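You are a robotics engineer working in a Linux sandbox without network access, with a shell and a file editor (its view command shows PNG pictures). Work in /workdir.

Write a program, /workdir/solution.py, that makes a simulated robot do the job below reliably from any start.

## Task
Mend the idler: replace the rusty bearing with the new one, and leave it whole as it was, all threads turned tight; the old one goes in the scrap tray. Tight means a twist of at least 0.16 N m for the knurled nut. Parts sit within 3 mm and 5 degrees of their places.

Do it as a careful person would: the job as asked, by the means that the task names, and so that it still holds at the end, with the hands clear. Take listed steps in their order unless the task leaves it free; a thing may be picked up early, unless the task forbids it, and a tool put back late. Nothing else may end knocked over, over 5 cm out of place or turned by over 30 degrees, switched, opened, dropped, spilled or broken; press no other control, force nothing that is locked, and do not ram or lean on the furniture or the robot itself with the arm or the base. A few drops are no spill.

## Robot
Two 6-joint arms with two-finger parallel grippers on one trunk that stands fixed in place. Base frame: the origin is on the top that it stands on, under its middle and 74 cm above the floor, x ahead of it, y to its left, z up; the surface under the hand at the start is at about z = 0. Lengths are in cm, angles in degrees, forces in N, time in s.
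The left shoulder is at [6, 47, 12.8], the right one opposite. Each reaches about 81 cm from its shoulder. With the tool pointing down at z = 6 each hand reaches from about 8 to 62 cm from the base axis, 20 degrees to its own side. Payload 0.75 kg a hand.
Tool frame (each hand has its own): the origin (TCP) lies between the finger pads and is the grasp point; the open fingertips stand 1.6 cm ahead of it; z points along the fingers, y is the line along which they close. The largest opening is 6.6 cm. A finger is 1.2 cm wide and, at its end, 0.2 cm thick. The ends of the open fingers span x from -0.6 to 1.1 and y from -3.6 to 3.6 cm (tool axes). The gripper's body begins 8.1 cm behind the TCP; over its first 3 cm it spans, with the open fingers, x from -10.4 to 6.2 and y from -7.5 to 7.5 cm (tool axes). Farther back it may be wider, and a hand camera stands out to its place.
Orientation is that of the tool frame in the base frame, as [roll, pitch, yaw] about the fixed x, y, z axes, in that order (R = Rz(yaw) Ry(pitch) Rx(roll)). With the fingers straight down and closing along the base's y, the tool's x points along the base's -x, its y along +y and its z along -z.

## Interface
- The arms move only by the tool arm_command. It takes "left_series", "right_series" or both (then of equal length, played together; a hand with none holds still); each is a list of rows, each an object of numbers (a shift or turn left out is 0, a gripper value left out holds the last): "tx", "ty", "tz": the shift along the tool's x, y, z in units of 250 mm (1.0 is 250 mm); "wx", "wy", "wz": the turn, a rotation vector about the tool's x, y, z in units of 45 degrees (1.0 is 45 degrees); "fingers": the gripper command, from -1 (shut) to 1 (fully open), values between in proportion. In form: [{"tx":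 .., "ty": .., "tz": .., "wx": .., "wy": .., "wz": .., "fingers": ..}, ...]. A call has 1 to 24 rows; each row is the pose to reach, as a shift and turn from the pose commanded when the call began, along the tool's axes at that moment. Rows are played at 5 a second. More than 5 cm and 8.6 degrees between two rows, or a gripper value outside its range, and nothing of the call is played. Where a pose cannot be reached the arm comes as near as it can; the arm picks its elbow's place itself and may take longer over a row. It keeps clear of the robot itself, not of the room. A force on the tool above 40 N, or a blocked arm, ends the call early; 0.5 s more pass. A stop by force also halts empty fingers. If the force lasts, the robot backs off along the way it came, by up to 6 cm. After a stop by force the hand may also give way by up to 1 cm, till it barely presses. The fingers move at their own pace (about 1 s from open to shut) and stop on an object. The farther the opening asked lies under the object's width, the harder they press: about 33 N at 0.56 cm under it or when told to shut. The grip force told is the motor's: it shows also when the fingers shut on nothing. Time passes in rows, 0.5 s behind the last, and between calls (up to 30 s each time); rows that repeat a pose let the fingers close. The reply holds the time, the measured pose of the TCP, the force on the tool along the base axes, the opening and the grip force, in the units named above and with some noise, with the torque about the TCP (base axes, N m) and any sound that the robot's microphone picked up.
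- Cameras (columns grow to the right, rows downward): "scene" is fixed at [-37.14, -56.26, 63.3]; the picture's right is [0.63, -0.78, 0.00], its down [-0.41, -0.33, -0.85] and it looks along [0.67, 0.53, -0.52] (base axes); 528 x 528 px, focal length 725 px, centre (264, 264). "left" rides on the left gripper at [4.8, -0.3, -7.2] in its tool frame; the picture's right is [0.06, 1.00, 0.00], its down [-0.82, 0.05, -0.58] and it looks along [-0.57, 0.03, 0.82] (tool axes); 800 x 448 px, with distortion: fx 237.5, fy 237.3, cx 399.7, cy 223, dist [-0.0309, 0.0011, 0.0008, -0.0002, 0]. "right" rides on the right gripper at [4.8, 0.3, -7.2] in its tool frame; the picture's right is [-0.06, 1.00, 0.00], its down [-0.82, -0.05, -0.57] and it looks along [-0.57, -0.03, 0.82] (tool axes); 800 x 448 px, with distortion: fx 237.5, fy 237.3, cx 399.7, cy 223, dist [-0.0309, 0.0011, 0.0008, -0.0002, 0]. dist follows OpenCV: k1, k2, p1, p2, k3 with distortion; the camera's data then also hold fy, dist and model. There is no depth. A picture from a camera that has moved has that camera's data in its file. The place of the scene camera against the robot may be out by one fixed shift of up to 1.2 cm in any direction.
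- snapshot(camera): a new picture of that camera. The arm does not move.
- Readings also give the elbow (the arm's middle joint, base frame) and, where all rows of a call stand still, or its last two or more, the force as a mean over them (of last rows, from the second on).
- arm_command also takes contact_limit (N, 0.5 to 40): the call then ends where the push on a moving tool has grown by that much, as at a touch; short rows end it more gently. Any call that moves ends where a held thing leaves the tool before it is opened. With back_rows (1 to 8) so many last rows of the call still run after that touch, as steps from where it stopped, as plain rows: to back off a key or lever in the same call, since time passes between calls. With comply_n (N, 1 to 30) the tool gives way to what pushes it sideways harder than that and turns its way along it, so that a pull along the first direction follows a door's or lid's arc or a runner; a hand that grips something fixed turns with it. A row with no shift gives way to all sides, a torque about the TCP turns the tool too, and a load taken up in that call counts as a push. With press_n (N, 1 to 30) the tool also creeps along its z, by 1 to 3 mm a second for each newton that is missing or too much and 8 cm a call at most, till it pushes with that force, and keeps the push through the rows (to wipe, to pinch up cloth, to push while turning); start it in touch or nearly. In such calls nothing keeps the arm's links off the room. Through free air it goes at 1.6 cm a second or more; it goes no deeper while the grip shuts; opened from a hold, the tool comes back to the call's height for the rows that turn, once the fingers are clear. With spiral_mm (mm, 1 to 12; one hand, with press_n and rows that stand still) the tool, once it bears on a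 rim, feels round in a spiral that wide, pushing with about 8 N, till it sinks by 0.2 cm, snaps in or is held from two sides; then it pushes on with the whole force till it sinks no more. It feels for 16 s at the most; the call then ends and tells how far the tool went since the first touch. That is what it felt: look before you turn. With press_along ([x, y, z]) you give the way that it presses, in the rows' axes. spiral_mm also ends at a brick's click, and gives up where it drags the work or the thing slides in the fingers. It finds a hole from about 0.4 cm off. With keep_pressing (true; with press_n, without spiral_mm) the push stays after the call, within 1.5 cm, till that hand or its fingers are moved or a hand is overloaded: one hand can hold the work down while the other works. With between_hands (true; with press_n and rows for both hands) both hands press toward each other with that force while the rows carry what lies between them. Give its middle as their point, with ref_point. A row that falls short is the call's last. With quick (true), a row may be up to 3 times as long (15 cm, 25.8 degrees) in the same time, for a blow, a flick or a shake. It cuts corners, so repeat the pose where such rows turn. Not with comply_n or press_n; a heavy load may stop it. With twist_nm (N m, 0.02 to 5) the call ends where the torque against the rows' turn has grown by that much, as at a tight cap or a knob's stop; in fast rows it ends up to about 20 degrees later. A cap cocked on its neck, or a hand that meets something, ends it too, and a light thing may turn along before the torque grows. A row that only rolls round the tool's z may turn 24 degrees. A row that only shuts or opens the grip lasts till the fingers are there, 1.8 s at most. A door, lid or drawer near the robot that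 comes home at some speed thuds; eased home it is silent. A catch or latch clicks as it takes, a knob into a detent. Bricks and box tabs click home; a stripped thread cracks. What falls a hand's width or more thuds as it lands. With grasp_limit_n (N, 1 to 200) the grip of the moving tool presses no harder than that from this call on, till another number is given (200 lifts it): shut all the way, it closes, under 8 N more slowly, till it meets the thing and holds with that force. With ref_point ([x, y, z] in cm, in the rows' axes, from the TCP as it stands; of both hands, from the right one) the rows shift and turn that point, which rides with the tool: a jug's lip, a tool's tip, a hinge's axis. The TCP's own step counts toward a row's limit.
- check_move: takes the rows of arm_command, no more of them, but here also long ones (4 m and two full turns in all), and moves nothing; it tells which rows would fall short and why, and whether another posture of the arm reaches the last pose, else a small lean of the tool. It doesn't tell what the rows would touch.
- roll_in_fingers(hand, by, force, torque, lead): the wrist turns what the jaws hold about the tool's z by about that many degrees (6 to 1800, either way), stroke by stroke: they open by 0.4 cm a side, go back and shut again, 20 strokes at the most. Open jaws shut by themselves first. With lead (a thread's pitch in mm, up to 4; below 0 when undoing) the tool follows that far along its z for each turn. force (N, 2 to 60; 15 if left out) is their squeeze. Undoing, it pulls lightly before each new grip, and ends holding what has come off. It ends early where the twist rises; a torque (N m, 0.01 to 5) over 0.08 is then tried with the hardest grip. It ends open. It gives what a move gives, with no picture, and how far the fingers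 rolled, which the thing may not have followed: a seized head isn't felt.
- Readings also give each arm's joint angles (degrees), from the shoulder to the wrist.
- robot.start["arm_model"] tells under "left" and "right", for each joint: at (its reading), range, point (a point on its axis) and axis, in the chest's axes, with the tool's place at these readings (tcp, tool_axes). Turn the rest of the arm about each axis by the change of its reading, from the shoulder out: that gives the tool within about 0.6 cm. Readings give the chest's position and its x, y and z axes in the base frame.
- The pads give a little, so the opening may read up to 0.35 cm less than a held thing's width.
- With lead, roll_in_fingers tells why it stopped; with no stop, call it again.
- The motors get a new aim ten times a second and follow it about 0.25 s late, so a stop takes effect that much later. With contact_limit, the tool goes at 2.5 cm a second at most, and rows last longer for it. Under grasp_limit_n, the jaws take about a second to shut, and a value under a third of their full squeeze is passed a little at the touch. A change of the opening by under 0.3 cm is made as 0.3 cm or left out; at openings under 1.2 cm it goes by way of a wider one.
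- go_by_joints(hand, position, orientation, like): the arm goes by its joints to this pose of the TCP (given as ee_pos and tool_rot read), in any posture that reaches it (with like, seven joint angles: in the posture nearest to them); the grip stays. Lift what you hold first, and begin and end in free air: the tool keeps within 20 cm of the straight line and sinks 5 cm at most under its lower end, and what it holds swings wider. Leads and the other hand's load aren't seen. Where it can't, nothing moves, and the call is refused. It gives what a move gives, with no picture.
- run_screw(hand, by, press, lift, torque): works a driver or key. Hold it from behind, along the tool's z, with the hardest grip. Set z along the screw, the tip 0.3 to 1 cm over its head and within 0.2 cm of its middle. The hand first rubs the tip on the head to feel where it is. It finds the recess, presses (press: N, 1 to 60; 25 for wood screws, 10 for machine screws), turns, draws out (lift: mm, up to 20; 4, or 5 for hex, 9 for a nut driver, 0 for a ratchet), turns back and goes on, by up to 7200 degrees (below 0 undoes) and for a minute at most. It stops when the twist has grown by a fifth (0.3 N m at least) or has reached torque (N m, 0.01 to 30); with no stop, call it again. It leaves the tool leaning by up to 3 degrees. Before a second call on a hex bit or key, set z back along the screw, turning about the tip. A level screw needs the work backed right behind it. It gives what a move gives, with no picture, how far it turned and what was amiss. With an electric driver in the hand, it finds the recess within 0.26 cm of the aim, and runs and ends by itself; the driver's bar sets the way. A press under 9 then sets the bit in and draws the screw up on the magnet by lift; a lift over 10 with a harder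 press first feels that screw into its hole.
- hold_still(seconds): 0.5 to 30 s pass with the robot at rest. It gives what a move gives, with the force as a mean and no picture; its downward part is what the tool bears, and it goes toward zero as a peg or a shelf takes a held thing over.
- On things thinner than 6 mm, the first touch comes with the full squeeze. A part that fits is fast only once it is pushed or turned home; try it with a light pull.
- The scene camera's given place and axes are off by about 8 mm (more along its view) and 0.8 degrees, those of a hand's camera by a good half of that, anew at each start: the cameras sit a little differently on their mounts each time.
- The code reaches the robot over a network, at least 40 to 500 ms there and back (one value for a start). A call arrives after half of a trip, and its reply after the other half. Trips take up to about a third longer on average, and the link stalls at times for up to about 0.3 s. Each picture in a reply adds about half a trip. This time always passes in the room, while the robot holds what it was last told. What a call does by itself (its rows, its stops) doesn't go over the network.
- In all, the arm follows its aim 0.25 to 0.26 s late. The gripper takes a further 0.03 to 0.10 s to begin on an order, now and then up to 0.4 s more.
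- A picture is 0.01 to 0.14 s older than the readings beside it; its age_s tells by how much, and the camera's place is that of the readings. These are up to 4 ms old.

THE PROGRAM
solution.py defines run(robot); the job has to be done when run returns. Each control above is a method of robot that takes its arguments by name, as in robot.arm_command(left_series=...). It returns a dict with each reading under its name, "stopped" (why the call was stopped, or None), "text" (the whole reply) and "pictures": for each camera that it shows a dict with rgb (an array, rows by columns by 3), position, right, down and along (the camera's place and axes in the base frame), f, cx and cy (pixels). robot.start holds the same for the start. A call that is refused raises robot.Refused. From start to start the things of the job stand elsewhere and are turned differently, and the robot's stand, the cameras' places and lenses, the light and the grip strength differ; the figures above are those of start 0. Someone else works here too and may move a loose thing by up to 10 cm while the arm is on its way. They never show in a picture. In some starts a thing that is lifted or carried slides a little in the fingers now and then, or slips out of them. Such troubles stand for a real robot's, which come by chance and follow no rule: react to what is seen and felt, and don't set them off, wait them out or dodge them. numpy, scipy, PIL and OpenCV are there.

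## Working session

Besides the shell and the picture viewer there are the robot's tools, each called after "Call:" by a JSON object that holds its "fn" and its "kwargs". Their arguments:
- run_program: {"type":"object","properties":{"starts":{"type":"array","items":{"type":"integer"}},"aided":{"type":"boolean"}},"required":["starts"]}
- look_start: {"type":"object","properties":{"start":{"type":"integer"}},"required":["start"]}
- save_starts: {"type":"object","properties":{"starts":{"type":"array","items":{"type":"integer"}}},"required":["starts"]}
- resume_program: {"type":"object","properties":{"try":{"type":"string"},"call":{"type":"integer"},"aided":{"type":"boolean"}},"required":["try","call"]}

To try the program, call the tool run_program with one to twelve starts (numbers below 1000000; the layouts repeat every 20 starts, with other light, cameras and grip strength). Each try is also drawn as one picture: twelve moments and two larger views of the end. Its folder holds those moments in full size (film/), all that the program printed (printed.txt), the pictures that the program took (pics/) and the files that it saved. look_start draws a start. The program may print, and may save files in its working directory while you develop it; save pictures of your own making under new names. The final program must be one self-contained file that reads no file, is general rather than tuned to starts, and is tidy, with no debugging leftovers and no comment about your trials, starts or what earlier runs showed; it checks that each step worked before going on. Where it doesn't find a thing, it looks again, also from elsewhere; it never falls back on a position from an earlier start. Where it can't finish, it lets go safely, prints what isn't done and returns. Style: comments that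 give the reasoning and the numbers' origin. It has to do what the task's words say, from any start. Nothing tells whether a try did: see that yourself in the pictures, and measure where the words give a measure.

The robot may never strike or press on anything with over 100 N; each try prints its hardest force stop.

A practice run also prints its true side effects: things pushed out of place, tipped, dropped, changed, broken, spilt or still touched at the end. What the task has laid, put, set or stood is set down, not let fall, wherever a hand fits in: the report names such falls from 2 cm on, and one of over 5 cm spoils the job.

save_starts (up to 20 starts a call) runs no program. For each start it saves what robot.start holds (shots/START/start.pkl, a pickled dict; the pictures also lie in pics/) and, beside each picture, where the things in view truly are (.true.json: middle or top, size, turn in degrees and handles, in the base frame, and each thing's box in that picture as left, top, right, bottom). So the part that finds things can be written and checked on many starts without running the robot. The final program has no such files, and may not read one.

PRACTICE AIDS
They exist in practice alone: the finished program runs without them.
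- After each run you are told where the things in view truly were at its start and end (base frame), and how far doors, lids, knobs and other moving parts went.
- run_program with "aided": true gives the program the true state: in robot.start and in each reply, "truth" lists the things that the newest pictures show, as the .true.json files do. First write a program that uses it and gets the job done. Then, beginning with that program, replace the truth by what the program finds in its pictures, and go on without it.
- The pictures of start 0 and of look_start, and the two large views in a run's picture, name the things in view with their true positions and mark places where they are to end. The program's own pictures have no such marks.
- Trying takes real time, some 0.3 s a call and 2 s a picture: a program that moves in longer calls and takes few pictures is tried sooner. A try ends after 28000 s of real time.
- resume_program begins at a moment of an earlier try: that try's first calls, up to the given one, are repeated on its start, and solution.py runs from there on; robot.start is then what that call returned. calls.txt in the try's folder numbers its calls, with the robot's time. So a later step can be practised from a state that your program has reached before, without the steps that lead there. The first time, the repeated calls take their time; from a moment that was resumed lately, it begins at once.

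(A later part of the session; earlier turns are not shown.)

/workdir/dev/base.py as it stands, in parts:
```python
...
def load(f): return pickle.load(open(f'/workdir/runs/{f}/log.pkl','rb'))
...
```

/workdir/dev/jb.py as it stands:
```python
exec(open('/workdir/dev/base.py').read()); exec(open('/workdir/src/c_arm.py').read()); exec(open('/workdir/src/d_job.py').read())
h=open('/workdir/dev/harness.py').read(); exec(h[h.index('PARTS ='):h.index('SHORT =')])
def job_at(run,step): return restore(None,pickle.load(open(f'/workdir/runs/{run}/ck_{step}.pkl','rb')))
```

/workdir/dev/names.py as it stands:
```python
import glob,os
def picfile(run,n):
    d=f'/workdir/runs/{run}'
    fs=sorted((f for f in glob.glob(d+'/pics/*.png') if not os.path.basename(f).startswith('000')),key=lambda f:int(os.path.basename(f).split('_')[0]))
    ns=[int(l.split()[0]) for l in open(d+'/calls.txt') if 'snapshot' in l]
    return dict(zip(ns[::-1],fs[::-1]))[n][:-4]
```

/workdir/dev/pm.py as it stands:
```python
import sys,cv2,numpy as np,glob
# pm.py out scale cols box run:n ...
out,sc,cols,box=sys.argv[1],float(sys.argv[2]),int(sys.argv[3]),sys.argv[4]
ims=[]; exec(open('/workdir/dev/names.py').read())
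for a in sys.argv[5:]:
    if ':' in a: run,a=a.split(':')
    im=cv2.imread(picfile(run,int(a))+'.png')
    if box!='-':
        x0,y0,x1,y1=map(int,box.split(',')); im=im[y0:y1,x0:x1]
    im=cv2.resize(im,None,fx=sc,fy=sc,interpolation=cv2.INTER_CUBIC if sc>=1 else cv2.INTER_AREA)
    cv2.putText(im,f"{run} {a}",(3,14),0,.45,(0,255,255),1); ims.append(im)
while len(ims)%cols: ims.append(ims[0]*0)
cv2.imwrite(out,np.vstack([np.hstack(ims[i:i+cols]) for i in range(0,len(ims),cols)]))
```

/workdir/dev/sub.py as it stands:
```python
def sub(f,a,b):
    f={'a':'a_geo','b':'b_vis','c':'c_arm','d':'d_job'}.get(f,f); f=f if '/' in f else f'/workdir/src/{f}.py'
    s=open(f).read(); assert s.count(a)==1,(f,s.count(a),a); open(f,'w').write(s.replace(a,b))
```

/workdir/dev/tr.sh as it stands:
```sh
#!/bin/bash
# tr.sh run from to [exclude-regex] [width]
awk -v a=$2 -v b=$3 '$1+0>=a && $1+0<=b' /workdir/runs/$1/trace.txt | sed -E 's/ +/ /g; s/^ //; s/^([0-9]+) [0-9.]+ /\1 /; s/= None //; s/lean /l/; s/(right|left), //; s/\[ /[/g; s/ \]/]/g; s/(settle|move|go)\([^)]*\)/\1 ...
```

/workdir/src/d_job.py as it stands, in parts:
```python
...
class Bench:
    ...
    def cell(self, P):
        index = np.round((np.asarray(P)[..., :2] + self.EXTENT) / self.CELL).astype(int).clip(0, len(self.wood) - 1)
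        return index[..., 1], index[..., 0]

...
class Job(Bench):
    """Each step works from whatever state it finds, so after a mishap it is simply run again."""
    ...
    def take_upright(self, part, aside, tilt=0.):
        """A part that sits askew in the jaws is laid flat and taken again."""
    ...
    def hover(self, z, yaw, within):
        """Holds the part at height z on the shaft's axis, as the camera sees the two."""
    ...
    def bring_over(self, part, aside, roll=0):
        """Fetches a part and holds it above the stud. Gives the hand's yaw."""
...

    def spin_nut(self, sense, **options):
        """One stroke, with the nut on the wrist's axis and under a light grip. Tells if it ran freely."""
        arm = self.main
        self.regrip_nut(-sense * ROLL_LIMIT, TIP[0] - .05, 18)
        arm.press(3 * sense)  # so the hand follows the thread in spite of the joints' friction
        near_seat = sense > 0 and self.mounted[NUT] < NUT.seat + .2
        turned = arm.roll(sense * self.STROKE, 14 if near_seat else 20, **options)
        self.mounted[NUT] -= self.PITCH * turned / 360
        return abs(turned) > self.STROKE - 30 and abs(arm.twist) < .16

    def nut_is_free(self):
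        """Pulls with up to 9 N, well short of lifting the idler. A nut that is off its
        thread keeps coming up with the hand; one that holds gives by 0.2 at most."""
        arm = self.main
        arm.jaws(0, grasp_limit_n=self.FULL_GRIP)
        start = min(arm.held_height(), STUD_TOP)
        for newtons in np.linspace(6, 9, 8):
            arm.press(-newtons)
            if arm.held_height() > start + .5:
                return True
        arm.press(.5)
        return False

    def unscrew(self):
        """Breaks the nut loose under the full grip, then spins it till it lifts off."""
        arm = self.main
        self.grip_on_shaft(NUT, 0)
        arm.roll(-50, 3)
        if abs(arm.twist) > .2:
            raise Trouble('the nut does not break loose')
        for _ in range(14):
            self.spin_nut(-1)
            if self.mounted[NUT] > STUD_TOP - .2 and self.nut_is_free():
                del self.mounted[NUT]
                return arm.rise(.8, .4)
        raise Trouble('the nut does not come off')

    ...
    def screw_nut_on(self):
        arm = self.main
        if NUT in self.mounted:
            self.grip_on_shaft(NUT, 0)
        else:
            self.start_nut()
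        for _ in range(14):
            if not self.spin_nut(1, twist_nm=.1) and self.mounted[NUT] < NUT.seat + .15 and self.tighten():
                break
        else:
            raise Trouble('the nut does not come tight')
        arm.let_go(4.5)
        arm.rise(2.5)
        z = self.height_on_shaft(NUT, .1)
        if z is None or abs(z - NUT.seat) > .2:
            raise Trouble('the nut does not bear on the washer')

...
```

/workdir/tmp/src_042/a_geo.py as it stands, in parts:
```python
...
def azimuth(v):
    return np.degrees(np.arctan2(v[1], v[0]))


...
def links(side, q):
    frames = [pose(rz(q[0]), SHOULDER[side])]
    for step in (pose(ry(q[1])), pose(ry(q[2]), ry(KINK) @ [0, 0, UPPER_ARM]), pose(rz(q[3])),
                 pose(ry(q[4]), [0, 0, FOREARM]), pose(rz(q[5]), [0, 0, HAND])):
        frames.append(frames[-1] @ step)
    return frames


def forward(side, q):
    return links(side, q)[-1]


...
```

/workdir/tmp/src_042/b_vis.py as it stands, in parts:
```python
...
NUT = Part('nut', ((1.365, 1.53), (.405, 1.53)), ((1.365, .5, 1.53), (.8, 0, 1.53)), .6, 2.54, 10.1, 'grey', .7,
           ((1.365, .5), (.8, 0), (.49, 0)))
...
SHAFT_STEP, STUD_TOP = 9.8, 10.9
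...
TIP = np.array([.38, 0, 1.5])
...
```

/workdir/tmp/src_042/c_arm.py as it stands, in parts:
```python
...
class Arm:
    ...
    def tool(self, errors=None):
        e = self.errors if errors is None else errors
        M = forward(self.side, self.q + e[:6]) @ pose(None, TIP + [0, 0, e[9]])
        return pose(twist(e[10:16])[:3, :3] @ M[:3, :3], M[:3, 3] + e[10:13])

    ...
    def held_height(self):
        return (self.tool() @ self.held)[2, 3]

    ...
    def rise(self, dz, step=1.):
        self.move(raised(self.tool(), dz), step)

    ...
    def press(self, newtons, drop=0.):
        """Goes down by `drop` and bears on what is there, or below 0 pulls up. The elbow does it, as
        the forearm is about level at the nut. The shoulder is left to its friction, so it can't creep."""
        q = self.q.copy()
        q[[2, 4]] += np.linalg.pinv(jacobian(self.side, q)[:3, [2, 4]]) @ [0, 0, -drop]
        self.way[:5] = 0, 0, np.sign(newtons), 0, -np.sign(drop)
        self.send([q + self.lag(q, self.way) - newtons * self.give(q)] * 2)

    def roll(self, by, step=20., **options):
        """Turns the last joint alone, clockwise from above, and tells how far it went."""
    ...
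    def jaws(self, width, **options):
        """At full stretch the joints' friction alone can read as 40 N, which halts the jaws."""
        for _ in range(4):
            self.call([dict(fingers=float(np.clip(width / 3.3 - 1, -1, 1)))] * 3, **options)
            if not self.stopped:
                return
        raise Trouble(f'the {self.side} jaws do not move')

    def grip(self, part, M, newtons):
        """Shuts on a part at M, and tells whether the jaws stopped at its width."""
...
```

```bash
cd /workdir && dev/tr.sh 046_start168 286 314 'sighted|regrip|move|go tip' 135 | tail -22; echo; dev/tr.sh 046_start171 300 340 'sighted|regrip|move|go tip' 135 | head -30; echo; dev/tr.sh 046_start174 315 342 'sighted|regrip|move|go tip' 135 | head -20; echo;  dev/tr.sh 046_start154 520 581 'sighted|regrip|move|go tip' 135 | head -30
```

```text
286 TRUE knurled nut [23.5, 17.2, 11.5] 0 162.0
286 height_on_shaft(nut, 0.05) = 10.78 tip [0.45 -0.13 11.33] l0.7 q5 166 open 4.47 Mz 0.01 
287 settle tip [0.18 -0.28 11.33] l0.7 q5 165 open 4.47 Mz -0.03 
288 grip(nut, [24.23 17.88 10.78]/0.0, 18) = True tip [0.22 -0.23 11.31] l0.6 q5 165 open 2.59 Mz -0.02 part [-0.01 -0.01 10.78]/0.1 
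290 roll(-332, 20) = -330.73 tip [0.1 -0.35 11.49] l0.6 q5 -166 open 2.58 Mz -0.01 part [0. -0.04 10.96]/0.2 
297 roll(7.26) = 6.97 tip [0.17 -1.26 12.34] l2.1 q5 -160 open 2.55 Mz 0.01 part [0.1 -0.96 11.8]/1.5 
299 TRUE knurled nut [23.6, 17.2, 12.0] 0 129.0
299 measure_held(pic) = True tip [0.11 -0.32 11.74] l0.6 q5 -160 open 2.55 Mz 0.00 part [0.03 0.02 11.22]/0.8 held [-0.35 0.01 0.51]/0.
299 < hover tip [0.11 -0.32 11.74] l0.6 q5 -160 open 2.55 Mz 0.00 part [0.03 0.02 11.22]/0.8 
301 roll(177.93, 15) = 177.53 tip [-0.14 0.24 11.46] l1.5 q5 18 open 2.50 Mz 0.09 part [-0.04 -0.12 10.96]/1.3 
302 settle tip [-0.01 0.41 11.4] l1.3 q5 19 open 4.50 Mz 0.01 
303 roll(147.50) = 146.84 tip [0.36 -0.05 11.28] l1.0 q5 165 open 4.50 Mz 0.09 
304 TRUE idler bracket [23.5, 17.1, 5.5] 0 -132.0
304 TRUE knurled nut [23.5, 17.1, 11.6] 0 -38.0
304 height_on_shaft(nut, 0.05) = 10.84 tip [0.36 -0.03 11.28] l1.0 q5 165 open 4.50 Mz 0.09 
309 settle tip [0.21 -0.21 11.43] l0.3 q5 166 open 4.50 Mz 0.00 
310 grip(nut, [24.23 17.88 10.84]/0.0, 18) = True tip [0.19 -0.2 11.46] l0.5 q5 166 open 2.56 Mz 0.04 part [-0.01 -0.01 10.84]/0.3 
312 TROUBLE the nut slipped out of the left hand
312 STOPPED stopped in row 6 (left hand): the held thing left the tool; the commanded pose is now the measured one F [2.3, 6.1, 3.4]

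300 roll(-332, 20) = -331.64 tip [0.05 -0.34 11.42] l0.9 q5 -166 open 2.52 Mz -0.01 part [0. -0.1 10.9]/1.0 
306 roll(6.41) = 6.04 tip [-0.09 -1.01 12.2] l2.1 q5 -160 open 2.48 Mz 0.02 part [-0.12 -0.79 11.67]/2.7 
308 TRUE knurled nut [23.7, 6.0, 11.9] 2 -15.0
308 measure_held(pic) = True tip [0. -0.2 11.66] l0.9 q5 -162 open 2.48 Mz 0.04 part [-0.03 0.06 11.16]/1.0 held [-0.25 0. 0.51]/0.2
308 < hover tip [0. -0.2 11.66] l0.9 q5 -162 open 2.48 Mz 0.04 part [-0.03 0.06 11.16]/1.0 
310 roll(155.47, 15) = 155.20 tip [-0. 0.51 11.39] l0.4 q5 -7 open 2.48 Mz 0.02 part [0.14 0.29 10.88]/0.6 
314 settle tip [-0.18 0.38 11.27] l0.2 q5 -7 open 4.48 Mz -0.03 
315 roll(172.67) = 172.12 tip [0.32 -0.28 11.09] l0.4 q5 165 open 4.48 Mz 0.05 
316 TRUE end washer [23.7, 6.0, 10.0] 6 0
316 TRUE knurled nut [24.2, 6.8, 11.1] 50 177.0
316 height_on_shaft(nut, 0.05) tip [0.33 -0.25 11.1] l0.4 q5 165 open 4.48 Mz 0.05 
317 roll(-89.45) = -88.82 tip [0.35 0.27 11.09] l0.4 q5 77 open 4.48 Mz -0.03 
318 TRUE end washer [23.8, 6.0, 10.0] 6 0
318 TRUE knurled nut [24.2, 6.8, 11.1] 50 179.0
318 height_on_shaft(nut, 0.40) tip [0.32 0.33 11.09] l0.5 q5 77 open 4.48 Mz -0.03 
319 roll(89.37) = 89.03 tip [0.2 -0.14 11.09] l0.3 q5 166 open 4.48 Mz 0.01 
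320 height_on_shaft(nut, 0.10) tip [0.23 -0.22 11.09] l0.3 q5 166 open 4.48 Mz 0.01 
329 settle tip [0.15 -0.19 11.35] l0.7 q5 166 open 4.48 Mz 0.03 
330 grip(nut, [23.63 6.45 10.8]/0.0, 18) = False tip [0.68 -0.1 11.57] l0.5 q5 166 open 1.52 Mz 0.01 
330 TROUBLE the jaws missed the nut
336 TRUE end washer [23.7, 5.9, 9.9] 0 0
336 TRUE knurled nut [24.2, 6.2, 11.1] 44 -169.0
337 height_on_shaft(nut, 0.20) tip [-0.92 1.77 14.41] l0.4 q5 1 open 4.70 Mz -0.03 
339 spot() 

316 settle tip [-0.08 0.4 11.28] l0.1 q5 -6 open 4.50 Mz 0.00 
317 roll(171.63) = 171.62 tip [0.14 -0.4 11.31] l0.4 q5 166 open 4.50 Mz 0.02 
318 TRUE knurled nut [12.7, 17.8, 11.5] 0 147.0
318 height_on_shaft(nut, 0.05) = 10.75 tip [0.13 -0.42 11.31] l0.4 q5 166 open 4.50 Mz 0.02 
320 settle tip [0.2 -0.28 11.3] l0.4 q5 166 open 4.50 Mz 0.04 
321 grip(nut, [12.3 18.14 10.75]/0.0, 18) = True tip [0.11 -0.29 11.3] l0.5 q5 166 open 2.57 Mz 0.01 part [-0.04 -0.02 10.75]/0.1 
323 roll(-332, 20) = -331.88 tip [0. -0.48 11.52] l0.3 q5 -166 open 2.51 Mz -0.03 part [-0. -0.18 10.97]/0.5 
333 settle tip [0.05 -0.44 11.47] l0.3 q5 -167 open 4.50 Mz 0.00 
334 roll(333.47) = 332.58 tip [0.09 -0.33 11.46] l0.5 q5 165 open 4.50 Mz 0.02 
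335 TRUE knurled nut [9.5, -1.5, 0.8] 0 11.0
335 height_on_shaft(nut, 0.05) tip [0.09 -0.31 11.47] l0.5 q5 165 open 4.50 Mz 0.02 
336 roll(-89.12) = -88.58 tip [0.33 0.21 11.39] l0.4 q5 77 open 4.50 Mz -0.04 
337 height_on_shaft(nut, 0.40) tip [0.28 0.28 11.41] l0.4 q5 77 open 4.50 Mz -0.04 
338 roll(89.46) = 89.19 tip [0.03 -0.24 11.42] l0.4 q5 166 open 4.50 Mz 0.04 
339 height_on_shaft(nut, 0.10) tip [0.07 -0.28 11.41] l0.4 q5 166 open 4.50 Mz 0.04 
339 settle tip [0.07 -0.28 11.41] l0.4 q5 166 open 4.50 Mz 0.04 
340 grip(nut, [12.32 18.09 10.75]/0.0, 18) = False tip [0.07 -0.28 11.41] l0.4 q5 166 open 0.00 Mz -0.01 
340 TROUBLE the jaws missed the nut

520 TRUE knurled nut [12.7, 17.8, 11.5] 0 126.0
520 height_on_shaft(nut, 0.05) = 10.75 tip [0.25 -0.38 11.38] l0.6 q5 166 open 4.49 Mz 0.07 
522 settle tip [0.13 -0.34 11.35] l0.7 q5 166 open 4.49 Mz -0.03 
523 grip(nut, [12.24 18.15 10.75]/0.0, 18) = True tip [0.17 -0.34 11.35] l0.7 q5 166 open 2.57 Mz 0.02 part [-0. -0. 10.75]/0.5 
525 roll(-332, 20) = -331.29 tip [0.02 -0.47 11.49] l0.4 q5 -165 open 2.50 Mz 0.00 part [0.02 -0.09 10.88]/0.1 
535 settle tip [-0.01 -0.32 11.36] l0.7 q5 -166 open 4.52 Mz 0.01 
536 roll(331.98) = 331.53 tip [0.16 -0.14 11.35] l1.0 q5 166 open 4.52 Mz 0.06 
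537 TRUE knurled nut [1.2, 6.1, 1.3] 90 -168.0
537 height_on_shaft(nut, 0.05) tip [0.19 -0.13 11.34] l1.0 q5 166 open 4.52 Mz 0.06 
538 roll(-89.55) = -89.00 tip [0.46 0.33 11.34] l0.9 q5 77 open 4.52 Mz 0.01 
539 height_on_shaft(nut, 0.40) tip [0.38 0.38 11.35] l0.8 q5 77 open 4.52 Mz 0.01 
540 roll(89.44) = 89.00 tip [0.2 -0.12 11.38] l0.9 q5 166 open 4.52 Mz -0.01 
541 height_on_shaft(nut, 0.10) tip [0.26 -0.17 11.37] l0.8 q5 166 open 4.52 Mz -0.01 
542 settle tip [0.09 -0.28 11.35] l0.7 q5 166 open 4.52 Mz -0.02 
543 grip(nut, [12.24 18.12 10.75]/0.0, 18) = False tip [0.06 -0.38 11.35] l0.4 q5 166 open 0.00 Mz -0.01 
543 TROUBLE the jaws missed the nut
550 height_on_shaft(nut, 0.20) tip [0.17 1.28 16.61] l0.3 q5 3 open 4.76 Mz -0.03 
552 spot() 
554 spot() 
556 spot() 
558 spot() 
560 spot() 
562 spot() 
564 spot() 
566 spot() 
568 spot() 
570 spot() 
572 STOPPED stopped in row 3 (left hand): the force on the tool passed its limit at 42 N (the readings are from after the stop); the co
573 spot() 
575 spot() 
```

```bash
cd /workdir && python3 - <<'E'
exec(open('/workdir/dev/base.py').read())
for r,a,b in ('174',321,334),('154',523,536),('168',299,313):
  print(r)
  for c in load('046_start'+r)['calls']:
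    if a<=c['n']<=b: print(c['n'],c['q'],(c['qc']-c['q']),np.array(c['F']),forward(c['side'],c['q'])[:3,3].round(2),c['M'][2])
E
python3 dev/pm.py tmp/a.png 2 4 300,120,500,300 046_start174:318 335 046_start154:520 537 046_start168:299 304 046_start171:308 316
```

```text
174
321 [-77.55  -8.37 118.66  -2.43  67.68 166.06] [ 0.01 -1.59 -0.65  0.35  0.32  0.2 ] [-1.5   1.72 -5.08] [11.78 17.17 12.99] 0.01
322 [-77.56  -8.35 118.65  -2.43  67.68 166.06] [ 0.   -1.01 -1.05 -0.13 -0.03  0.22] [-1.5  9.8 -3.3] [11.78 17.16 12.99] 0.0
323 [ -77.45   -8.42  118.28   -2.48   67.82 -165.82] [-0.1  -0.94 -0.69 -0.08 -0.18  0.1 ] [ 0.   5.6 -2. ] [11.85 17.03 13.21] -0.03
324 [ -77.46   -8.39  118.24   -2.44   67.91 -166.24] [ 0.   -1.23 -1.25 -0.3  -0.16  0.2 ] [-1.  11.9 -8.6] [11.86 17.04 13.21] 0.02
325 [ -77.32   -8.41  118.25   -2.67   67.87 -166.22] [-0.14 -1.21 -1.35 -0.05 -0.04 -0.25] [-0.2  5.4 -4.6] [11.86 17.03 13.22] -0.03
326 [ -77.33   -8.42  118.26   -2.66   67.85 -166.53] [ 0.01 -1.27 -1.39 -0.35 -0.07  0.09] [-0.3  8.2 -7.3] [11.86 17.03 13.22] -0.07
327 [ -77.33   -8.43  118.27   -2.65   67.85 -166.74] [ 0.01 -1.31 -1.43 -0.37 -0.09 -0.01] [-0.2  8.2 -8.5] [11.86 17.03 13.22] -0.05
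328 [ -77.36   -8.39  118.18   -2.61   67.98 -167.08] [ 0.02 -1.39 -1.38 -0.43 -0.23  0.12] [-1.   8.9 -9.3] [11.86 17.03 13.24] -0.07
329 [ -77.31   -8.39  117.59   -3.04   68.04 -167.18] [-0.05 -1.39 -0.91  0.03 -0.18 -0.12] [-1.2  2.  -6.4] [11.81 16.72 13.55] -0.07
330 [ -77.23   -8.43  117.75   -3.19   67.75 -167.23] [-0.08 -0.72 -0.05  0.18  0.3  -0.17] [ 0.3 -7.   2.6] [11.81 16.7  13.5 ] -0.06
331 [ -77.12   -8.44  117.89   -3.28   67.73 -167.18] [-0.19 -0.72 -0.19  0.26  0.32 -0.22] [ 0.67 -7.26  4.09] [11.83 16.77 13.43] -0.06
332 [ -77.23   -8.44  118.35   -2.29   67.78 -167.37] [-0.53 -0.71 -0.1   0.3   0.27 -0.38] [ 1.4 -6.4  4. ] [12.02 17.09 13.18] 0.05
333 [ -77.51   -8.38  118.33   -2.26   67.84 -167.47] [-0.5  -0.77  0.03  0.27  0.21 -0.56] [ 2.1 -6.9  3.1] [11.88 17.07 13.16] 0.0
334 [-77.86  -8.37 118.33  -2.08  68.06 165.12] [-0.16 -0.79  0.03  0.09 -0.01  0.32] [-0.1 -3.4  1.7] [11.74 17.12 13.15] 0.02
154
523 [-77.9   -8.11 118.27  -1.81  67.96 165.98] [ 0.11 -0.23 -0.72 -0.5   0.32  0.38] [ 0.45  4.7  -0.49] [11.82 17.07 13.04] 0.02
524 [-77.87  -8.12 118.28  -1.81  67.96 166.  ] [-0.02 -0.99 -1.08 -0.09 -0.03  0.2 ] [ -1.8  11.8 -10.6] [11.83 17.08 13.04] 0.02
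525 [ -77.73   -8.18  118.07   -2.01   68.01 -165.29] [-0.17 -0.92 -0.88  0.11 -0.08 -0.52] [-2.4  5.4 -1.3] [11.86 16.99 13.18] 0.0
526 [ -77.72   -8.17  118.04   -2.01   68.03 -165.37] [-0.01 -1.21 -1.25 -0.21 -0.09 -0.13] [-2.4  8.8 -6.4] [11.87 16.98 13.19] 0.0
527 [ -77.72   -8.17  118.04   -2.01   68.03 -165.37] [ 0.   -1.24 -1.33 -0.23 -0.07 -0.22] [-2.3  8.6 -5.8] [11.87 16.98 13.19] -0.02
528 [ -77.68   -8.17  118.02   -2.11   68.07 -165.5 ] [-0.04 -1.28 -1.36 -0.15 -0.12 -0.1 ] [-3.7  8.7 -5.3] [11.86 16.98 13.2 ] -0.04
529 [ -77.68   -8.19  117.98   -2.1    68.13 -165.5 ] [ 0.   -1.3  -1.38 -0.29 -0.15 -0.22] [-2.8  8.9 -7.2] [11.86 16.98 13.23] -0.06
530 [ -77.63   -8.07  117.77   -2.18   68.34 -165.53] [-0.05 -1.48 -1.25 -0.23 -0.3  -0.19] [-1.5 11.9 -9.4] [11.87 16.94 13.27] -0.03
531 [ -77.73   -8.14  117.23   -2.11   68.3  -165.87] [ 0.1  -1.33 -0.97 -0.41 -0.06  0.12] [ 0.   2.8 -5.4] [11.9  16.65 13.58] -0.11
532 [ -77.74   -8.14  117.57   -2.16   68.18 -165.84] [ 0.01 -0.76 -0.23  0.08  0.13 -0.24] [ 0.4 -7.8  3.7] [11.85 16.78 13.41] -0.01
533 [ -77.7    -8.13  117.62   -2.08   67.99 -166.03] [-0.04 -0.78 -0.27 -0.01  0.32 -0.06] [ 1.2  -6.64  3.06] [11.91 16.75 13.38] 0.03
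534 [ -77.74   -8.17  117.83   -2.     68.11 -166.1 ] [ 0.   -1.5   0.08 -0.09  0.2   0.01] [  1.  -10.5   1.4] [11.88 16.9  13.29] 0.01
535 [ -77.73   -8.18  118.32   -2.01   68.05 -165.98] [-0.   -1.49 -0.11 -0.08  0.26 -0.11] [  2.2 -12.8   1.9] [11.83 17.13 13.05] 0.01
536 [-77.62  -8.17 118.33  -2.13  68.38 165.55] [-0.11 -1.5  -0.12  0.04 -0.07  0.34] [ 1.9 -6.1 -1.5] [11.82 17.25 13.04] 0.06
168
300 [ -57.67   -0.45  109.59   -3.32   70.7  -159.94] [ 0.12 -0.56  0.53  0.16 -0.51  0.31] [ 5.5 -7.2 10.8] [23.33 17.58 13.06] -0.06
301 [-57.86  -0.65 109.75  -3.34  70.19  17.59] [ 0.31 -0.37  0.37  0.18 -0.    0.71] [-0.5 -2.9  8. ] [23.28 17.44 13.1 ] 0.09
302 [-57.54  -0.65 109.87  -3.32  70.22  18.5 ] [-0.   -0.37  0.25  0.16 -0.03 -0.2 ] [ 1.04 -3.68  4.1 ] [23.41 17.6  13.04] 0.01
303 [-57.5   -0.56 110.04  -3.14  70.34 165.34] [-0.05 -0.45  0.08 -0.02 -0.15  0.46] [ 3.  -4.7  4.6] [23.41 17.76 12.9 ] 0.09
305 [-57.56  -0.01 109.62  -3.53  71.26 165.66] [ 0.01  0.23 -1.2  -0.27  0.45  0.21] [-6.6 11.2 -3.9] [23.21 17.75 12.79] -0.01
306 [-57.51   0.35 109.04  -3.64  71.43 165.23] [-0.04 -0.14 -1.01 -0.16  0.29 -0.03] [-4.1  7.7 -2.4] [23.34 17.54 12.86] -0.05
307 [-57.55   0.31 108.65  -3.78  71.61 165.11] [ 0.01 -1.82 -0.62 -0.02  0.11  0.09] [ 1.5 -0.6 -4.9] [23.35 17.38 13.08] 0.02
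308 [-57.61   0.36 108.61  -3.16  71.78 165.47] [ 0.06 -1.87 -0.58 -0.16  0.32  0.37] [-0.3  1.7 -7.1] [23.47 17.51 13.06] 0.04
309 [-57.61   0.3  108.68  -3.57  72.08 165.57] [ 0.06 -1.81 -0.64 -0.37  0.3   0.27] [ 0.9 -2.5 -6.6] [23.28 17.55 13.07] 0.0
310 [-57.5    0.22 108.7   -3.77  72.1  165.74] [-0.05 -1.73 -0.67 -0.17  0.28  0.1 ] [ 2.6  -4.46 -2.24] [23.27 17.56 13.11] 0.04
311 [-57.46   0.2  108.73  -3.87  72.06 165.81] [-0.04 -1.34 -1.31 -0.31  0.07  0.15] [-1.1  3.5 -3.3] [23.26 17.56 13.11] -0.03
312 [-56.33  -0.25 108.25  -1.77  73.59  69.02] [ 0.   -0.91 -0.39  0.    0.   -0.22] [2.3 6.1 3.4] [24.25 18.54 13.59] -0.02
313 [-56.26  -0.25 108.24  -1.53  73.58  69.2 ] [-0.06 -0.91 -0.38 -0.24  0.01 -0.41] [2.96 3.98 3.38] [24.35 18.6  13.59] -0.08
```

View /workdir/tmp/a.png

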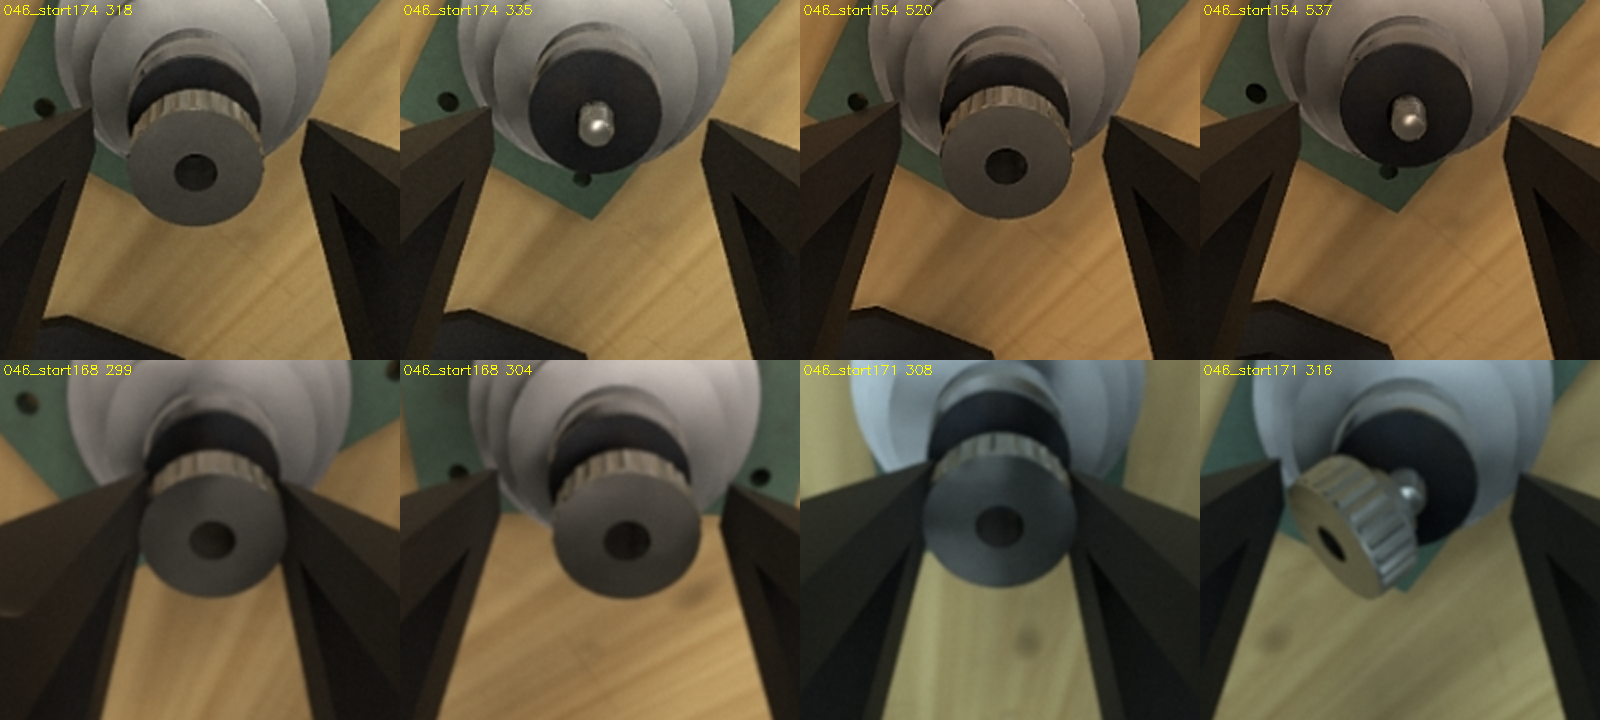

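```bash
cd /workdir && python3 - <<'E'
exec(open('/workdir/dev/sub.py').read())
s=open('/workdir/src/d_job.py').read()
a=s.index('    def nut_is_free'); b=s.index('    def unscrew')
sub('d',s[a:b],'''    def nut_is_free(self, turn=0):
        """Pulls with 7 N until the hand stops rising: a nut that holds gives by 0.2 at most.
        The thread's very end catches again at the least jolt, which a `turn` under the pull undoes."""
        arm = self.main
        arm.jaws(0, grasp_limit_n=self.FULL_GRIP)
        heights = [min(arm.held_height(), STUD_TOP)]
        while len(heights) < 7 or heights[-1] > heights[-3] + .08:
            arm.press(-7)
            if turn and len(heights) < 4:
                arm.roll(turn / 3, 4)
            heights.append(arm.held_height())
            if heights[-1] > heights[0] + .5:
                return True
        arm.press(.5)
        return False

''')
sub('d','''    def spin_nut(self, sense, **options):
        """One stroke, with the nut on the wrist's axis and under a light grip. Tells if it ran freely."""
        arm = self.main
''','''    def spin_nut(self, by, **options):
        """One stroke, with the nut on the wrist's axis and under a light grip. Tells if it ran freely."""
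        arm, sense = self.main, np.sign(by)
''')
sub('d','arm.roll(sense * self.STROKE, 14 if','arm.roll(by, 14 if')
sub('d','return abs(turned) > self.STROKE - 30 and','return abs(by - turned) < 30 and')
sub('d','''            self.spin_nut(-1)
            if self.mounted[NUT] > STUD_TOP - .2 and self.nut_is_free():''','''            self.spin_nut(30 - self.STROKE)
            if self.mounted[NUT] > STUD_TOP - .2 and self.nut_is_free(-30):''')
sub('d','self.spin_nut(1, twist_nm=.1)','self.spin_nut(self.STROKE, twist_nm=.1)')
sub('c','self.way[:5] = 0, 0, np.sign(newtons), 0, -np.sign(drop)','self.way = np.array([0, 0, np.sign(newtons), 0, -np.sign(drop), 0])')
E
cat > dev/exp17.py <<'E'

def steps(self):
    def cycles():
        a=self.main
        if NUT in self.mounted: self.unscrew()
        else: self.take_upright(NUT, TIP[0]-.05); self.bring_over(NUT, TIP[0]-.05)
        for k in K:
            a.roll(-160-a.q[5]); yaw=azimuth(a.tool()[:2,0])
            self.hover(STUD_TOP + .4, yaw, .06)
            a.press(4, a.held_height() - STUD_TOP + .1)
            by=RNG.uniform(150,326); a.roll(by,15)
            if self.nut_is_free(): print(f'notake{by:.0f}',end=' '); a.rise(.3); continue
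            self.mounted[NUT]=STUD_TOP-.15
            for i in range(5):
                self.spin_nut(30-self.STROKE)
                if self.nut_is_free(-30): break
            else: print('STUCK'); return
            print(f'{by:.0f}:{i+1}',end=' ')
            del self.mounted[NUT]
    return [('a',self.survey),('b',cycles)]
K=iter(range(12)); RNG=np.random.default_rng()
Job.steps=steps
E
python3 dev/build.py until=nutoff extra=exp17.py; dev/tr.sh 046_start154 566 581 'NOTHING' 200; dev/tr.sh 045_start176 100 278 'sighted|regrip|move|go tip|settle|spot\(\) $|refit|free_pl' 130 | head -60
```

```text
566 spot() 
567 go tip [6.02 -9.22 14.44] l0.5 q5 3 open 4.76 Mz -0.03 
568 spot() 
569 go tip [23.64 0.8 15.19] l1.3 q5 3 open 4.76 Mz -0.02 
570 spot() 
572 STOPPED stopped in row 3 (left hand): the force on the tool passed its limit at 42 N (the readings are from after the stop); the commanded pose is now the measured one F [-1.0, 1.3, 0.9]
572 move tip [15.39 19.72 15.14] l7.4 q5 1 open 4.76 Mz -0.02 STOP stopped in row 3 (left hand): the force on the tool passed its limit at 42 N (the readings are from after the stop); the commanded po
572 go tip [15.39 19.72 15.14] l7.4 q5 1 open 4.76 Mz -0.02 STOP stopped in row 3 (left hand): the force on the tool passed its limit at 42 N (the readings are from after the stop); the commanded pose
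573 spot() 
574 go tip [-22.7 0.37 14.08] l0.3 q5 3 open 4.76 Mz -0.02 
575 spot() 
575 DETOUR
578 go tip [11.68 -18.99 14.35] l0.6 q5 3 open 4.76 Mz -0.01 
579 spot() 
579 spot_on_edge([13], nut) = [25.1 22.47 1.36]/90.0 
579 < search = [25.1 22.47 1.36]/90.0 tip [11.68 -18.99 14.35] l0.6 q5 3 open 4.76 Mz -0.01 
581 < recover tip [11.68 -18.99 14.35] l0.6 q5 3 open 4.76 Mz -0.01 
581 Traceback (most recent call last):
102 nut_is_free() = False tip [0.12 0.28 11.5] l0.4 q5 -166 open 2.47 Mz -0.01 part [0. -0.01 10.88]/0.4 
104 roll(331.91) = 331.49 tip [-0.14 0.13 11.34] l0.7 q5 166 open 4.48 Mz 0.03 
105 TRUE knurled nut [14.9, -5.7, 11.5] 0 66.0
105 height_on_shaft(nut, 0.05) = 10.77 tip [-0.13 0.12 11.36] l0.7 q5 166 open 4.48 Mz 0.03 
107 grip(nut, [15.04 -5.34 10.77]/0.0, 18) = True tip [-0.01 0.43 11.38] l0.5 q5 166 open 2.56 Mz 0.01 part [0.03 0. 10.77]/0.4 
109 roll(-332, 20) = -330.91 tip [0.22 0.46 11.56] l0.6 q5 -165 open 2.51 Mz -0.03 part [0.05 0.07 10.95]/0.5 
109 spin_nut(-1) = True tip [0.22 0.46 11.56] l0.6 q5 -165 open 2.51 Mz -0.03 part [0.05 0.07 10.95]/0.5 
112 TROUBLE the nut slipped out of the right hand
112 STOPPED stopped in row 2 (right hand): the held thing left the tool; the commanded pose is now the measured one F [0.5, -0.7, 
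120 TRUE knurled nut [25.4, 19.1, 1.3] 90 -142.0
121 height_on_shaft(nut, 0.20) tip [-0.42 -1.96 14.83] l0.2 q5 2 open 4.66 Mz 0.01 
153 spot_on_edge([14], nut) = [25.88 18.93 1.34]/89.6 
153 < search = [25.88 18.93 1.34]/89.6 tip [11. -21.7 15.99] l0.8 q5 2 open 4.66 Mz 0.02 
153 < recover tip [11. -21.7 15.99] l0.8 q5 2 open 4.66 Mz 0.02 
183 spot_on_edge([14], nut) = [25.24 18.16 1.33]/89.9 
183 < search = [25.24 18.16 1.33]/89.9 tip [20.91 9.25 16.67] l6.4 q5 0 open 5.00 Mz -0.01 
186 TRUE rusty bearing [14.9, -5.7, 3.4] 0 0
192 grip(nut, [25.43 18.34 1.28]/89.7, 200) = True tip [10.62 24.8 0.69] l19.9 q5 -4 open 2.58 Mz -0.02 part [11.09 24.14 1.28]/89
194 TRUE knurled nut [25.4, 19.0, 3.1] 90 -144.0
194 measure_held(left) = True tip [10.57 24.7 2.53] l19.7 q5 -4 open 2.58 Mz -0.06 part [11.05 24.05 3.15]/89.9 held [-0.97 0.01 -
194 < grasp = True tip [10.57 24.7 2.53] l19.7 q5 -4 open 2.58 Mz -0.06 part [11.05 24.05 3.15]/89.9 
196 TRUE knurled nut [12.1, 17.8, 3.6] 35 -140.0
196 measure_held(left) = True tip [-3.3 23.68 3.28] l34.7 q5 -33 open 2.58 Mz 0.01 part [-2.39 23.35 2.97]/35.3 held [-0.98 0.01 -
205 lower([11. 18. -0.73]/35.0) = True tip [-3.32 23.74 0.71] l34.8 q5 -31 open 2.58 Mz -0.11 part [-2.4 23.41 0.4]/35.3 
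209 TRUE knurled nut [12.7, 17.7, 0.8] 0 -146.0
209 < lay tip [-3.26 23.58 4.19] l34.3 q5 -32 open 3.58 Mz 0.11 
209 < pick tip [-3.26 23.58 4.19] l34.3 q5 -32 open 3.58 Mz 0.11 
212 spot() = [12.06 17.59 0.11]/1.2 
212 < search = [12.06 17.59 0.11]/1.2 tip [-2.02 25.22 15.99] l0.5 q5 1 open 4.98 Mz 0.07 
217 < examine = [12.16 17.54 -0.05]/0.0 tip [-3.19 24.59 6.08] l10.0 q5 -57 open 4.98 Mz -0.06 
225 grip(nut, [12.18 17.55 -0.03]/0.1, 200) = True tip [-2.26 23.37 0.63] l0.2 q5 -0 open 2.50 Mz -0.01 part [-2.24 23.31 -0.03]/0
227 TRUE knurled nut [12.6, 17.6, 2.8] 0 -147.0
227 measure_held(left) = True tip [-2.24 23.33 2.64] l0.1 q5 -1 open 2.50 Mz -0.02 part [-2.22 23.26 1.94]/0.6 held [-0.08 0.01 0.
227 < grasp = True tip [-2.24 23.33 2.64] l0.1 q5 -1 open 2.50 Mz -0.02 part [-2.22 23.26 1.94]/0.6 
227 < pick tip [-2.24 23.33 2.64] l0.1 q5 -1 open 2.50 Mz -0.02 part [-2.22 23.26 1.94]/0.6 
229 TRUE knurled nut [32.7, -0.7, 2.8] 1 -130.0
229 measure_held(left) = True tip [17.73 5.01 2.74] l1.0 q5 -1 open 2.50 Mz -0.05 part [17.77 4.96 2.04]/0.6 held [-0.08 0.01 0.7]
236 lower([31.95 -0.94 -0.8]/0.4) = True tip [17.58 4.83 0.69] l0.1 q5 -0 open 2.50 Mz -0.03 part [17.63 4.77 -0.01]/0.4 
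240 TRUE knurled nut [32.5, -0.8, 0.8] 0 -130.0
240 < lay tip [17.45 4.93 4.] l0.3 q5 -0 open 3.49 Mz -0.01 
245 spot() = [32.68 -0.43 -0.05]/0.3 
245 < search = [32.68 -0.43 -0.05]/0.3 tip [15.53 1.47 15.62] l0.5 q5 2 open 5.05 Mz 0.04 
249 < examine = [32.63 -0.43 -0.01]/0.0 tip [18.17 3.25 5.75] l10.1 q5 -50 open 5.05 Mz -0.02 
260 grip(nut, [32.59 -0.42 -0.01]/0.0, 200) = True tip [17.44 4.98 0.64] l0.4 q5 2 open 2.54 Mz 0.01 part [17.43 4.98 -0.01]/0.3 
262 TRUE knurled nut [32.3, -1.0, 2.4] 0 -130.0
262 measure_held(right) = True tip [17.37 4.72 2.27] l0.1 q5 2 open 2.54 Mz -0.02 part [17.38 4.72 1.61]/0.4 held [-0.01 -0.01 0.6
262 < grasp = True tip [17.37 4.72 2.27] l0.1 q5 2 open 2.54 Mz -0.02 part [17.38 4.72 1.61]/0.4 
262 < pick tip [17.37 4.72 2.27] l0.1 q5 2 open 2.54 Mz -0.02 part [17.38 4.72 1.61]/0.4 
265 TRUE knurled nut [4.7, -19.2, 3.6] 1 -94.0
265 measure_held(right) = True tip [-10.16 -13.5 3.49] l1.1 q5 2 open 2.52 Mz 0.00 part [-10.17 -13.46 2.82]/0.9 held [-0.02 0. 0.
274 lower([5. -19.02 -0.83]/0.2) = True tip [-10.06 -13.58 0.66] l0.2 q5 2 open 2.51 Mz -0.08 part [-10.07 -13.56 -0.]/0.1 
278 TRUE knurled nut [4.9, -19.2, 0.8] 0 -93.0
278 < lay tip [-9.94 -13.55 4.13] l0.4 q5 2 open 3.50 Mz -0.02 
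```

Call:
{"fn": "run_program", "kwargs": {"starts": [168,171,174,154], "aided": true}}

```text
start 168: the program ran to its end; ended at 774 s after 480 calls; force stops 0; side effects: id nut is still touched; picture: runs/047_start168/film.png
truly, at the start (base frame, cm): idler bracket middle [23.5, 17.2, 5.5], turned -132.0 degrees; new bearing middle [32.3, 39.9, 1.5], turned 58.0 degrees; step pulley middle [23.5, 17.2, 6.4], turned -132.0 degrees; flanged bush middle [23.5, 17.2, 8.4], turned -132.0 degrees; end washer middle [23.5, 17.2, 9.9], turned -132.0 degrees; knurled nut middle [23.5, 17.2, 10.9], turned -132.0 degrees; scrap top [28.0, -22.1, 0.4], turned -114.0 degrees; spares board middle [31.3, 35.6, 0.8], turned -99.0 degrees; pulley leaflet middle [49.6, 12.8, 13.3], turned -92.0 degrees; scrap tray middle [28.0, -22.1, 1.3], turned -114.0 degrees
truly, at the end (base frame, cm): idler bracket middle [23.4, 17.2, 5.5], turned -132.0 degrees; new bearing middle [32.3, 39.9, 1.5], turned 58.0 degrees; step pulley middle [23.4, 17.2, 6.4], turned -133.0 degrees; end washer middle [23.4, 17.2, 9.9], turned -132.0 degrees; knurled nut middle [23.7, 16.6, 12.3], turned -39.0 degrees; scrap top [28.0, -22.1, 0.4], turned -114.0 degrees; spares board middle [31.3, 35.6, 0.8], turned -99.0 degrees; pulley leaflet middle [49.6, 12.8, 13.3], turned -92.0 degrees; scrap tray middle [28.0, -22.1, 1.3], turned -114.0 degrees
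survey@0 nutoff@33 282:1 292:1 298:1 153:1 260:1 241:1 158:1 162:1 220:1 231:1 238:1 303:1 DONE 480 774.0 left wall 1984 cpu 6

start 171: the program ran to its end; ended at 853 s after 579 calls; force stops 0; side effects: id nut is still touched; picture: runs/047_start171/film.png
truly, at the start (base frame, cm): idler bracket middle [23.7, 5.9, 5.5], turned -80.0 degrees; new bearing middle [36.2, 37.6, 1.5], turned 79.0 degrees; step pulley middle [23.7, 5.9, 6.4], turned -80.0 degrees; flanged bush middle [23.7, 5.9, 8.4], turned -80.0 degrees; end washer middle [23.7, 5.9, 9.9], turned -80.0 degrees; knurled nut middle [23.7, 5.9, 10.9], turned -80.0 degrees; scrap top [37.9, -28.4, 0.4], turned -99.0 degrees; pulley leaflet middle [54.4, 17.0, 13.3], turned -89.0 degrees; scrap tray middle [37.9, -28.4, 1.3], turned -99.0 degrees; spares board middle [34.0, 34.7, 0.8], turned -88.0 degrees
truly, at the end (base frame, cm): idler bracket middle [23.7, 5.9, 5.5], turned -80.0 degrees; new bearing middle [36.2, 37.6, 1.5], turned 79.0 degrees; step pulley middle [23.7, 5.9, 6.4], turned -80.0 degrees; flanged bush middle [23.7, 5.9, 8.4], turned -81.0 degrees; end washer middle [23.7, 5.8, 9.9], turned -83.0 degrees; knurled nut middle [23.6, 4.7, 12.3], turned 14.0 degrees; scrap top [37.9, -28.4, 0.4], turned -99.0 degrees; scrap tray middle [37.9, -28.4, 1.3], turned -99.0 degrees; pulley leaflet middle [54.4, 17.0, 13.3], turned -89.0 degrees; spares board middle [34.0, 34.7, 0.8], turned -88.0 degrees; stand base middle [25.3, 6.4, -25.4], turned -88.0 degrees; riser middle [16.4, -10.9, -25.0], turned -88.0 degrees; rubber bush middle [19.8, 22.8, -27.0], turned -88.0 degrees
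survey@0 nutoff@32 310:1 299:1 248:1 167:1 261:2 241:1 312:1 159:1 241:1 313:3 244:2 197:1 DONE 579 852.5 left wall 2193 cpu 6

start 174: the program ran to its end; ended at 762 s after 475 calls; force stops 0; side effects: id nut is still touched; picture: runs/047_start174/film.png
truly, at the start (base frame, cm): idler bracket middle [12.7, 17.8, 5.5], turned -93.0 degrees; new bearing middle [26.8, 27.8, 1.5], turned 9.0 degrees; step pulley middle [12.7, 17.8, 6.4], turned -93.0 degrees; flanged bush middle [12.7, 17.8, 8.4], turned -93.0 degrees; end washer middle [12.7, 17.8, 9.9], turned -93.0 degrees; knurled nut middle [12.7, 17.8, 10.9], turned -93.0 degrees; spares board middle [26.6, 35.3, 0.8], turned -117.0 degrees; scrap tray middle [16.7, -29.8, 1.3], turned -92.0 degrees
truly, at the end (base frame, cm): idler bracket middle [12.6, 17.8, 5.5], turned -92.0 degrees; new bearing middle [26.8, 27.8, 1.5], turned 9.0 degrees; step pulley middle [12.6, 17.8, 6.4], turned -93.0 degrees; flanged bush middle [12.6, 17.8, 8.4], turned -93.0 degrees; end washer middle [12.6, 17.8, 9.9], turned -92.0 degrees; knurled nut middle [12.6, 17.3, 12.1], turned 154.0 degrees; spares board middle [26.6, 35.3, 0.8], turned -117.0 degrees; pulley leaflet middle [37.4, -5.7, 13.3], turned -93.0 degrees; scrap tray middle [16.7, -29.8, 1.3], turned -92.0 degrees
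survey@0 nutoff@32 212:1 315:1 161:1 188:1 206:1 261:1 241:1 321:1 290:1 197:1 256:1 301:1 DONE 475 761.9 left wall 1926 cpu 6

start 154: the program ran to its end; ended at 725 s after 504 calls; force stops 0; side effects: id nut is still touched; picture: runs/047_start154/film.png
truly, at the start (base frame, cm): idler bracket middle [12.7, 17.8, 5.5], turned -93.0 degrees; new bearing middle [26.8, 27.8, 1.5], turned 9.0 degrees; step pulley middle [12.7, 17.8, 6.4], turned -93.0 degrees; end washer middle [12.7, 17.8, 9.9], turned -93.0 degrees; knurled nut middle [12.7, 17.8, 10.9], turned -93.0 degrees; scrap top [16.7, -29.8, 0.4], turned -92.0 degrees; spares board middle [26.6, 35.3, 0.8], turned -117.0 degrees; scrap tray middle [16.7, -29.8, 1.3], turned -92.0 degrees
truly, at the end (base frame, cm): idler bracket middle [12.2, 17.6, 5.5], turned -87.0 degrees; new bearing middle [26.8, 27.8, 1.5], turned 9.0 degrees; step pulley middle [12.2, 17.6, 6.4], turned -87.0 degrees; end washer middle [12.2, 17.6, 9.9], turned -88.0 degrees; knurled nut middle [12.2, 17.0, 12.1], turned -145.0 degrees; scrap top [16.7, -29.8, 0.4], turned -92.0 degrees; spares board middle [26.6, 35.3, 0.8], turned -117.0 degrees; pulley leaflet middle [37.4, -5.7, 13.3], turned -93.0 degrees; scrap tray middle [16.7, -29.8, 1.3], turned -92.0 degrees
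survey@0 nutoff@32 196:1 [174: the nut slipped out of the left hand] 291:1 156:1 285:1 162:1 207:1 173:1 316:1 180:1 220:1 176:1 DONE 504 724.8 left wall 1800 cpu 6
```

```bash
cd /workdir && python3 - <<'E'
exec(open('/workdir/dev/jb.py').read())
J=job_at('046_start154','nutoff'); print(J.main.lean_back)
for c in load('046_start154')['calls']:
    if 567<=c['n']<=575: 
        L=links('left',c['q']); print(c['n'],c['q'],(c['qc']-c['q']),np.array(c['F']),L[-1][:3,3],'elbow',L[2][:3,3], J.walls[J.cell(L[2][:3,3])])
E
python3 dev/pm.py tmp/a.png 0.9 2 - 046_start154:570 573; grep -h "STOPPED" runs/0[34]*/trace.txt | grep -v "torque grew\|left the tool" | sed -E 's/.*hand\): //; s/\(the read.*//; s/; the comm.*//' | sort | uniq -c;  grep -l "STOPPED.*\(passed its limit\|blocked\)" runs/0[34]*/trace.txt | tr '\n' ' '
```

```text
17
567 [-71.88  10.    90.08  -2.23  77.91   2.59] [ 0.06 -0.23 -1.05 -0.1   0.11 -0.18] [-5.8 13.4 -5.4] [18.13  7.5  16.11] elbow [ 9.44 36.48 41.31] 25.04163456597992
569 [-43.11  10.45  87.99  -1.89  77.84   2.69] [ 0.05  0.46  0.38 -0.11  0.14 -0.29] [ 5.8 -6.  15.8] [36.42 17.64 16.89] elbow [14.25 39.28 41.22] 23.46075411294803
571 [-23.36 -15.85 118.61  -1.32  81.17   1.54] [-0.23  1.54  1.38 -0.51  0.4   1.59] [ 3.9  1.8 33.9] [29.16 36.5  16.73] elbow [ 3.74 47.98 43.29] 12.230249470757707
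572 [-23.11 -15.9  118.85  -1.62  81.98   1.31] [ 0.   -0.69 -0.39 -0.17  0.25  0.22] [-1.   1.3  0.9] [28.8  36.66 16.66] elbow [ 3.71 47.98 43.28] 12.230249470757707
574 [-119.99   -3.22  107.46   -1.89   73.36    3.16] [-0.44 -0.49 -0.57 -0.1   0.71 -0.19] [-1.2 -2.   5.5] [-11.63  17.71  15.76] elbow [ 3.87 43.31 43.09] 16.66815470259447
     11 the force on the tool passed its limit at 40 N 
      1 the force on the tool passed its limit at 42 N 
      2 the force on the tool passed its limit at 44 N 
      1 the force on the tool passed its limit at 45 N 
      1 the force on the tool passed its limit at 48 N 
      1 the force on the tool passed its limit at 51 N 
runs/030_start105/trace.txt runs/030_start114/trace.txt runs/030_start118/trace.txt runs/031_start125/trace.txt runs/036_start126/trace.txt runs/037_start126/trace.txt runs/041_start185/trace.txt runs/042_start205/trace.txt runs/045_start205/trace.txt runs/046_start154/trace.txt 
```

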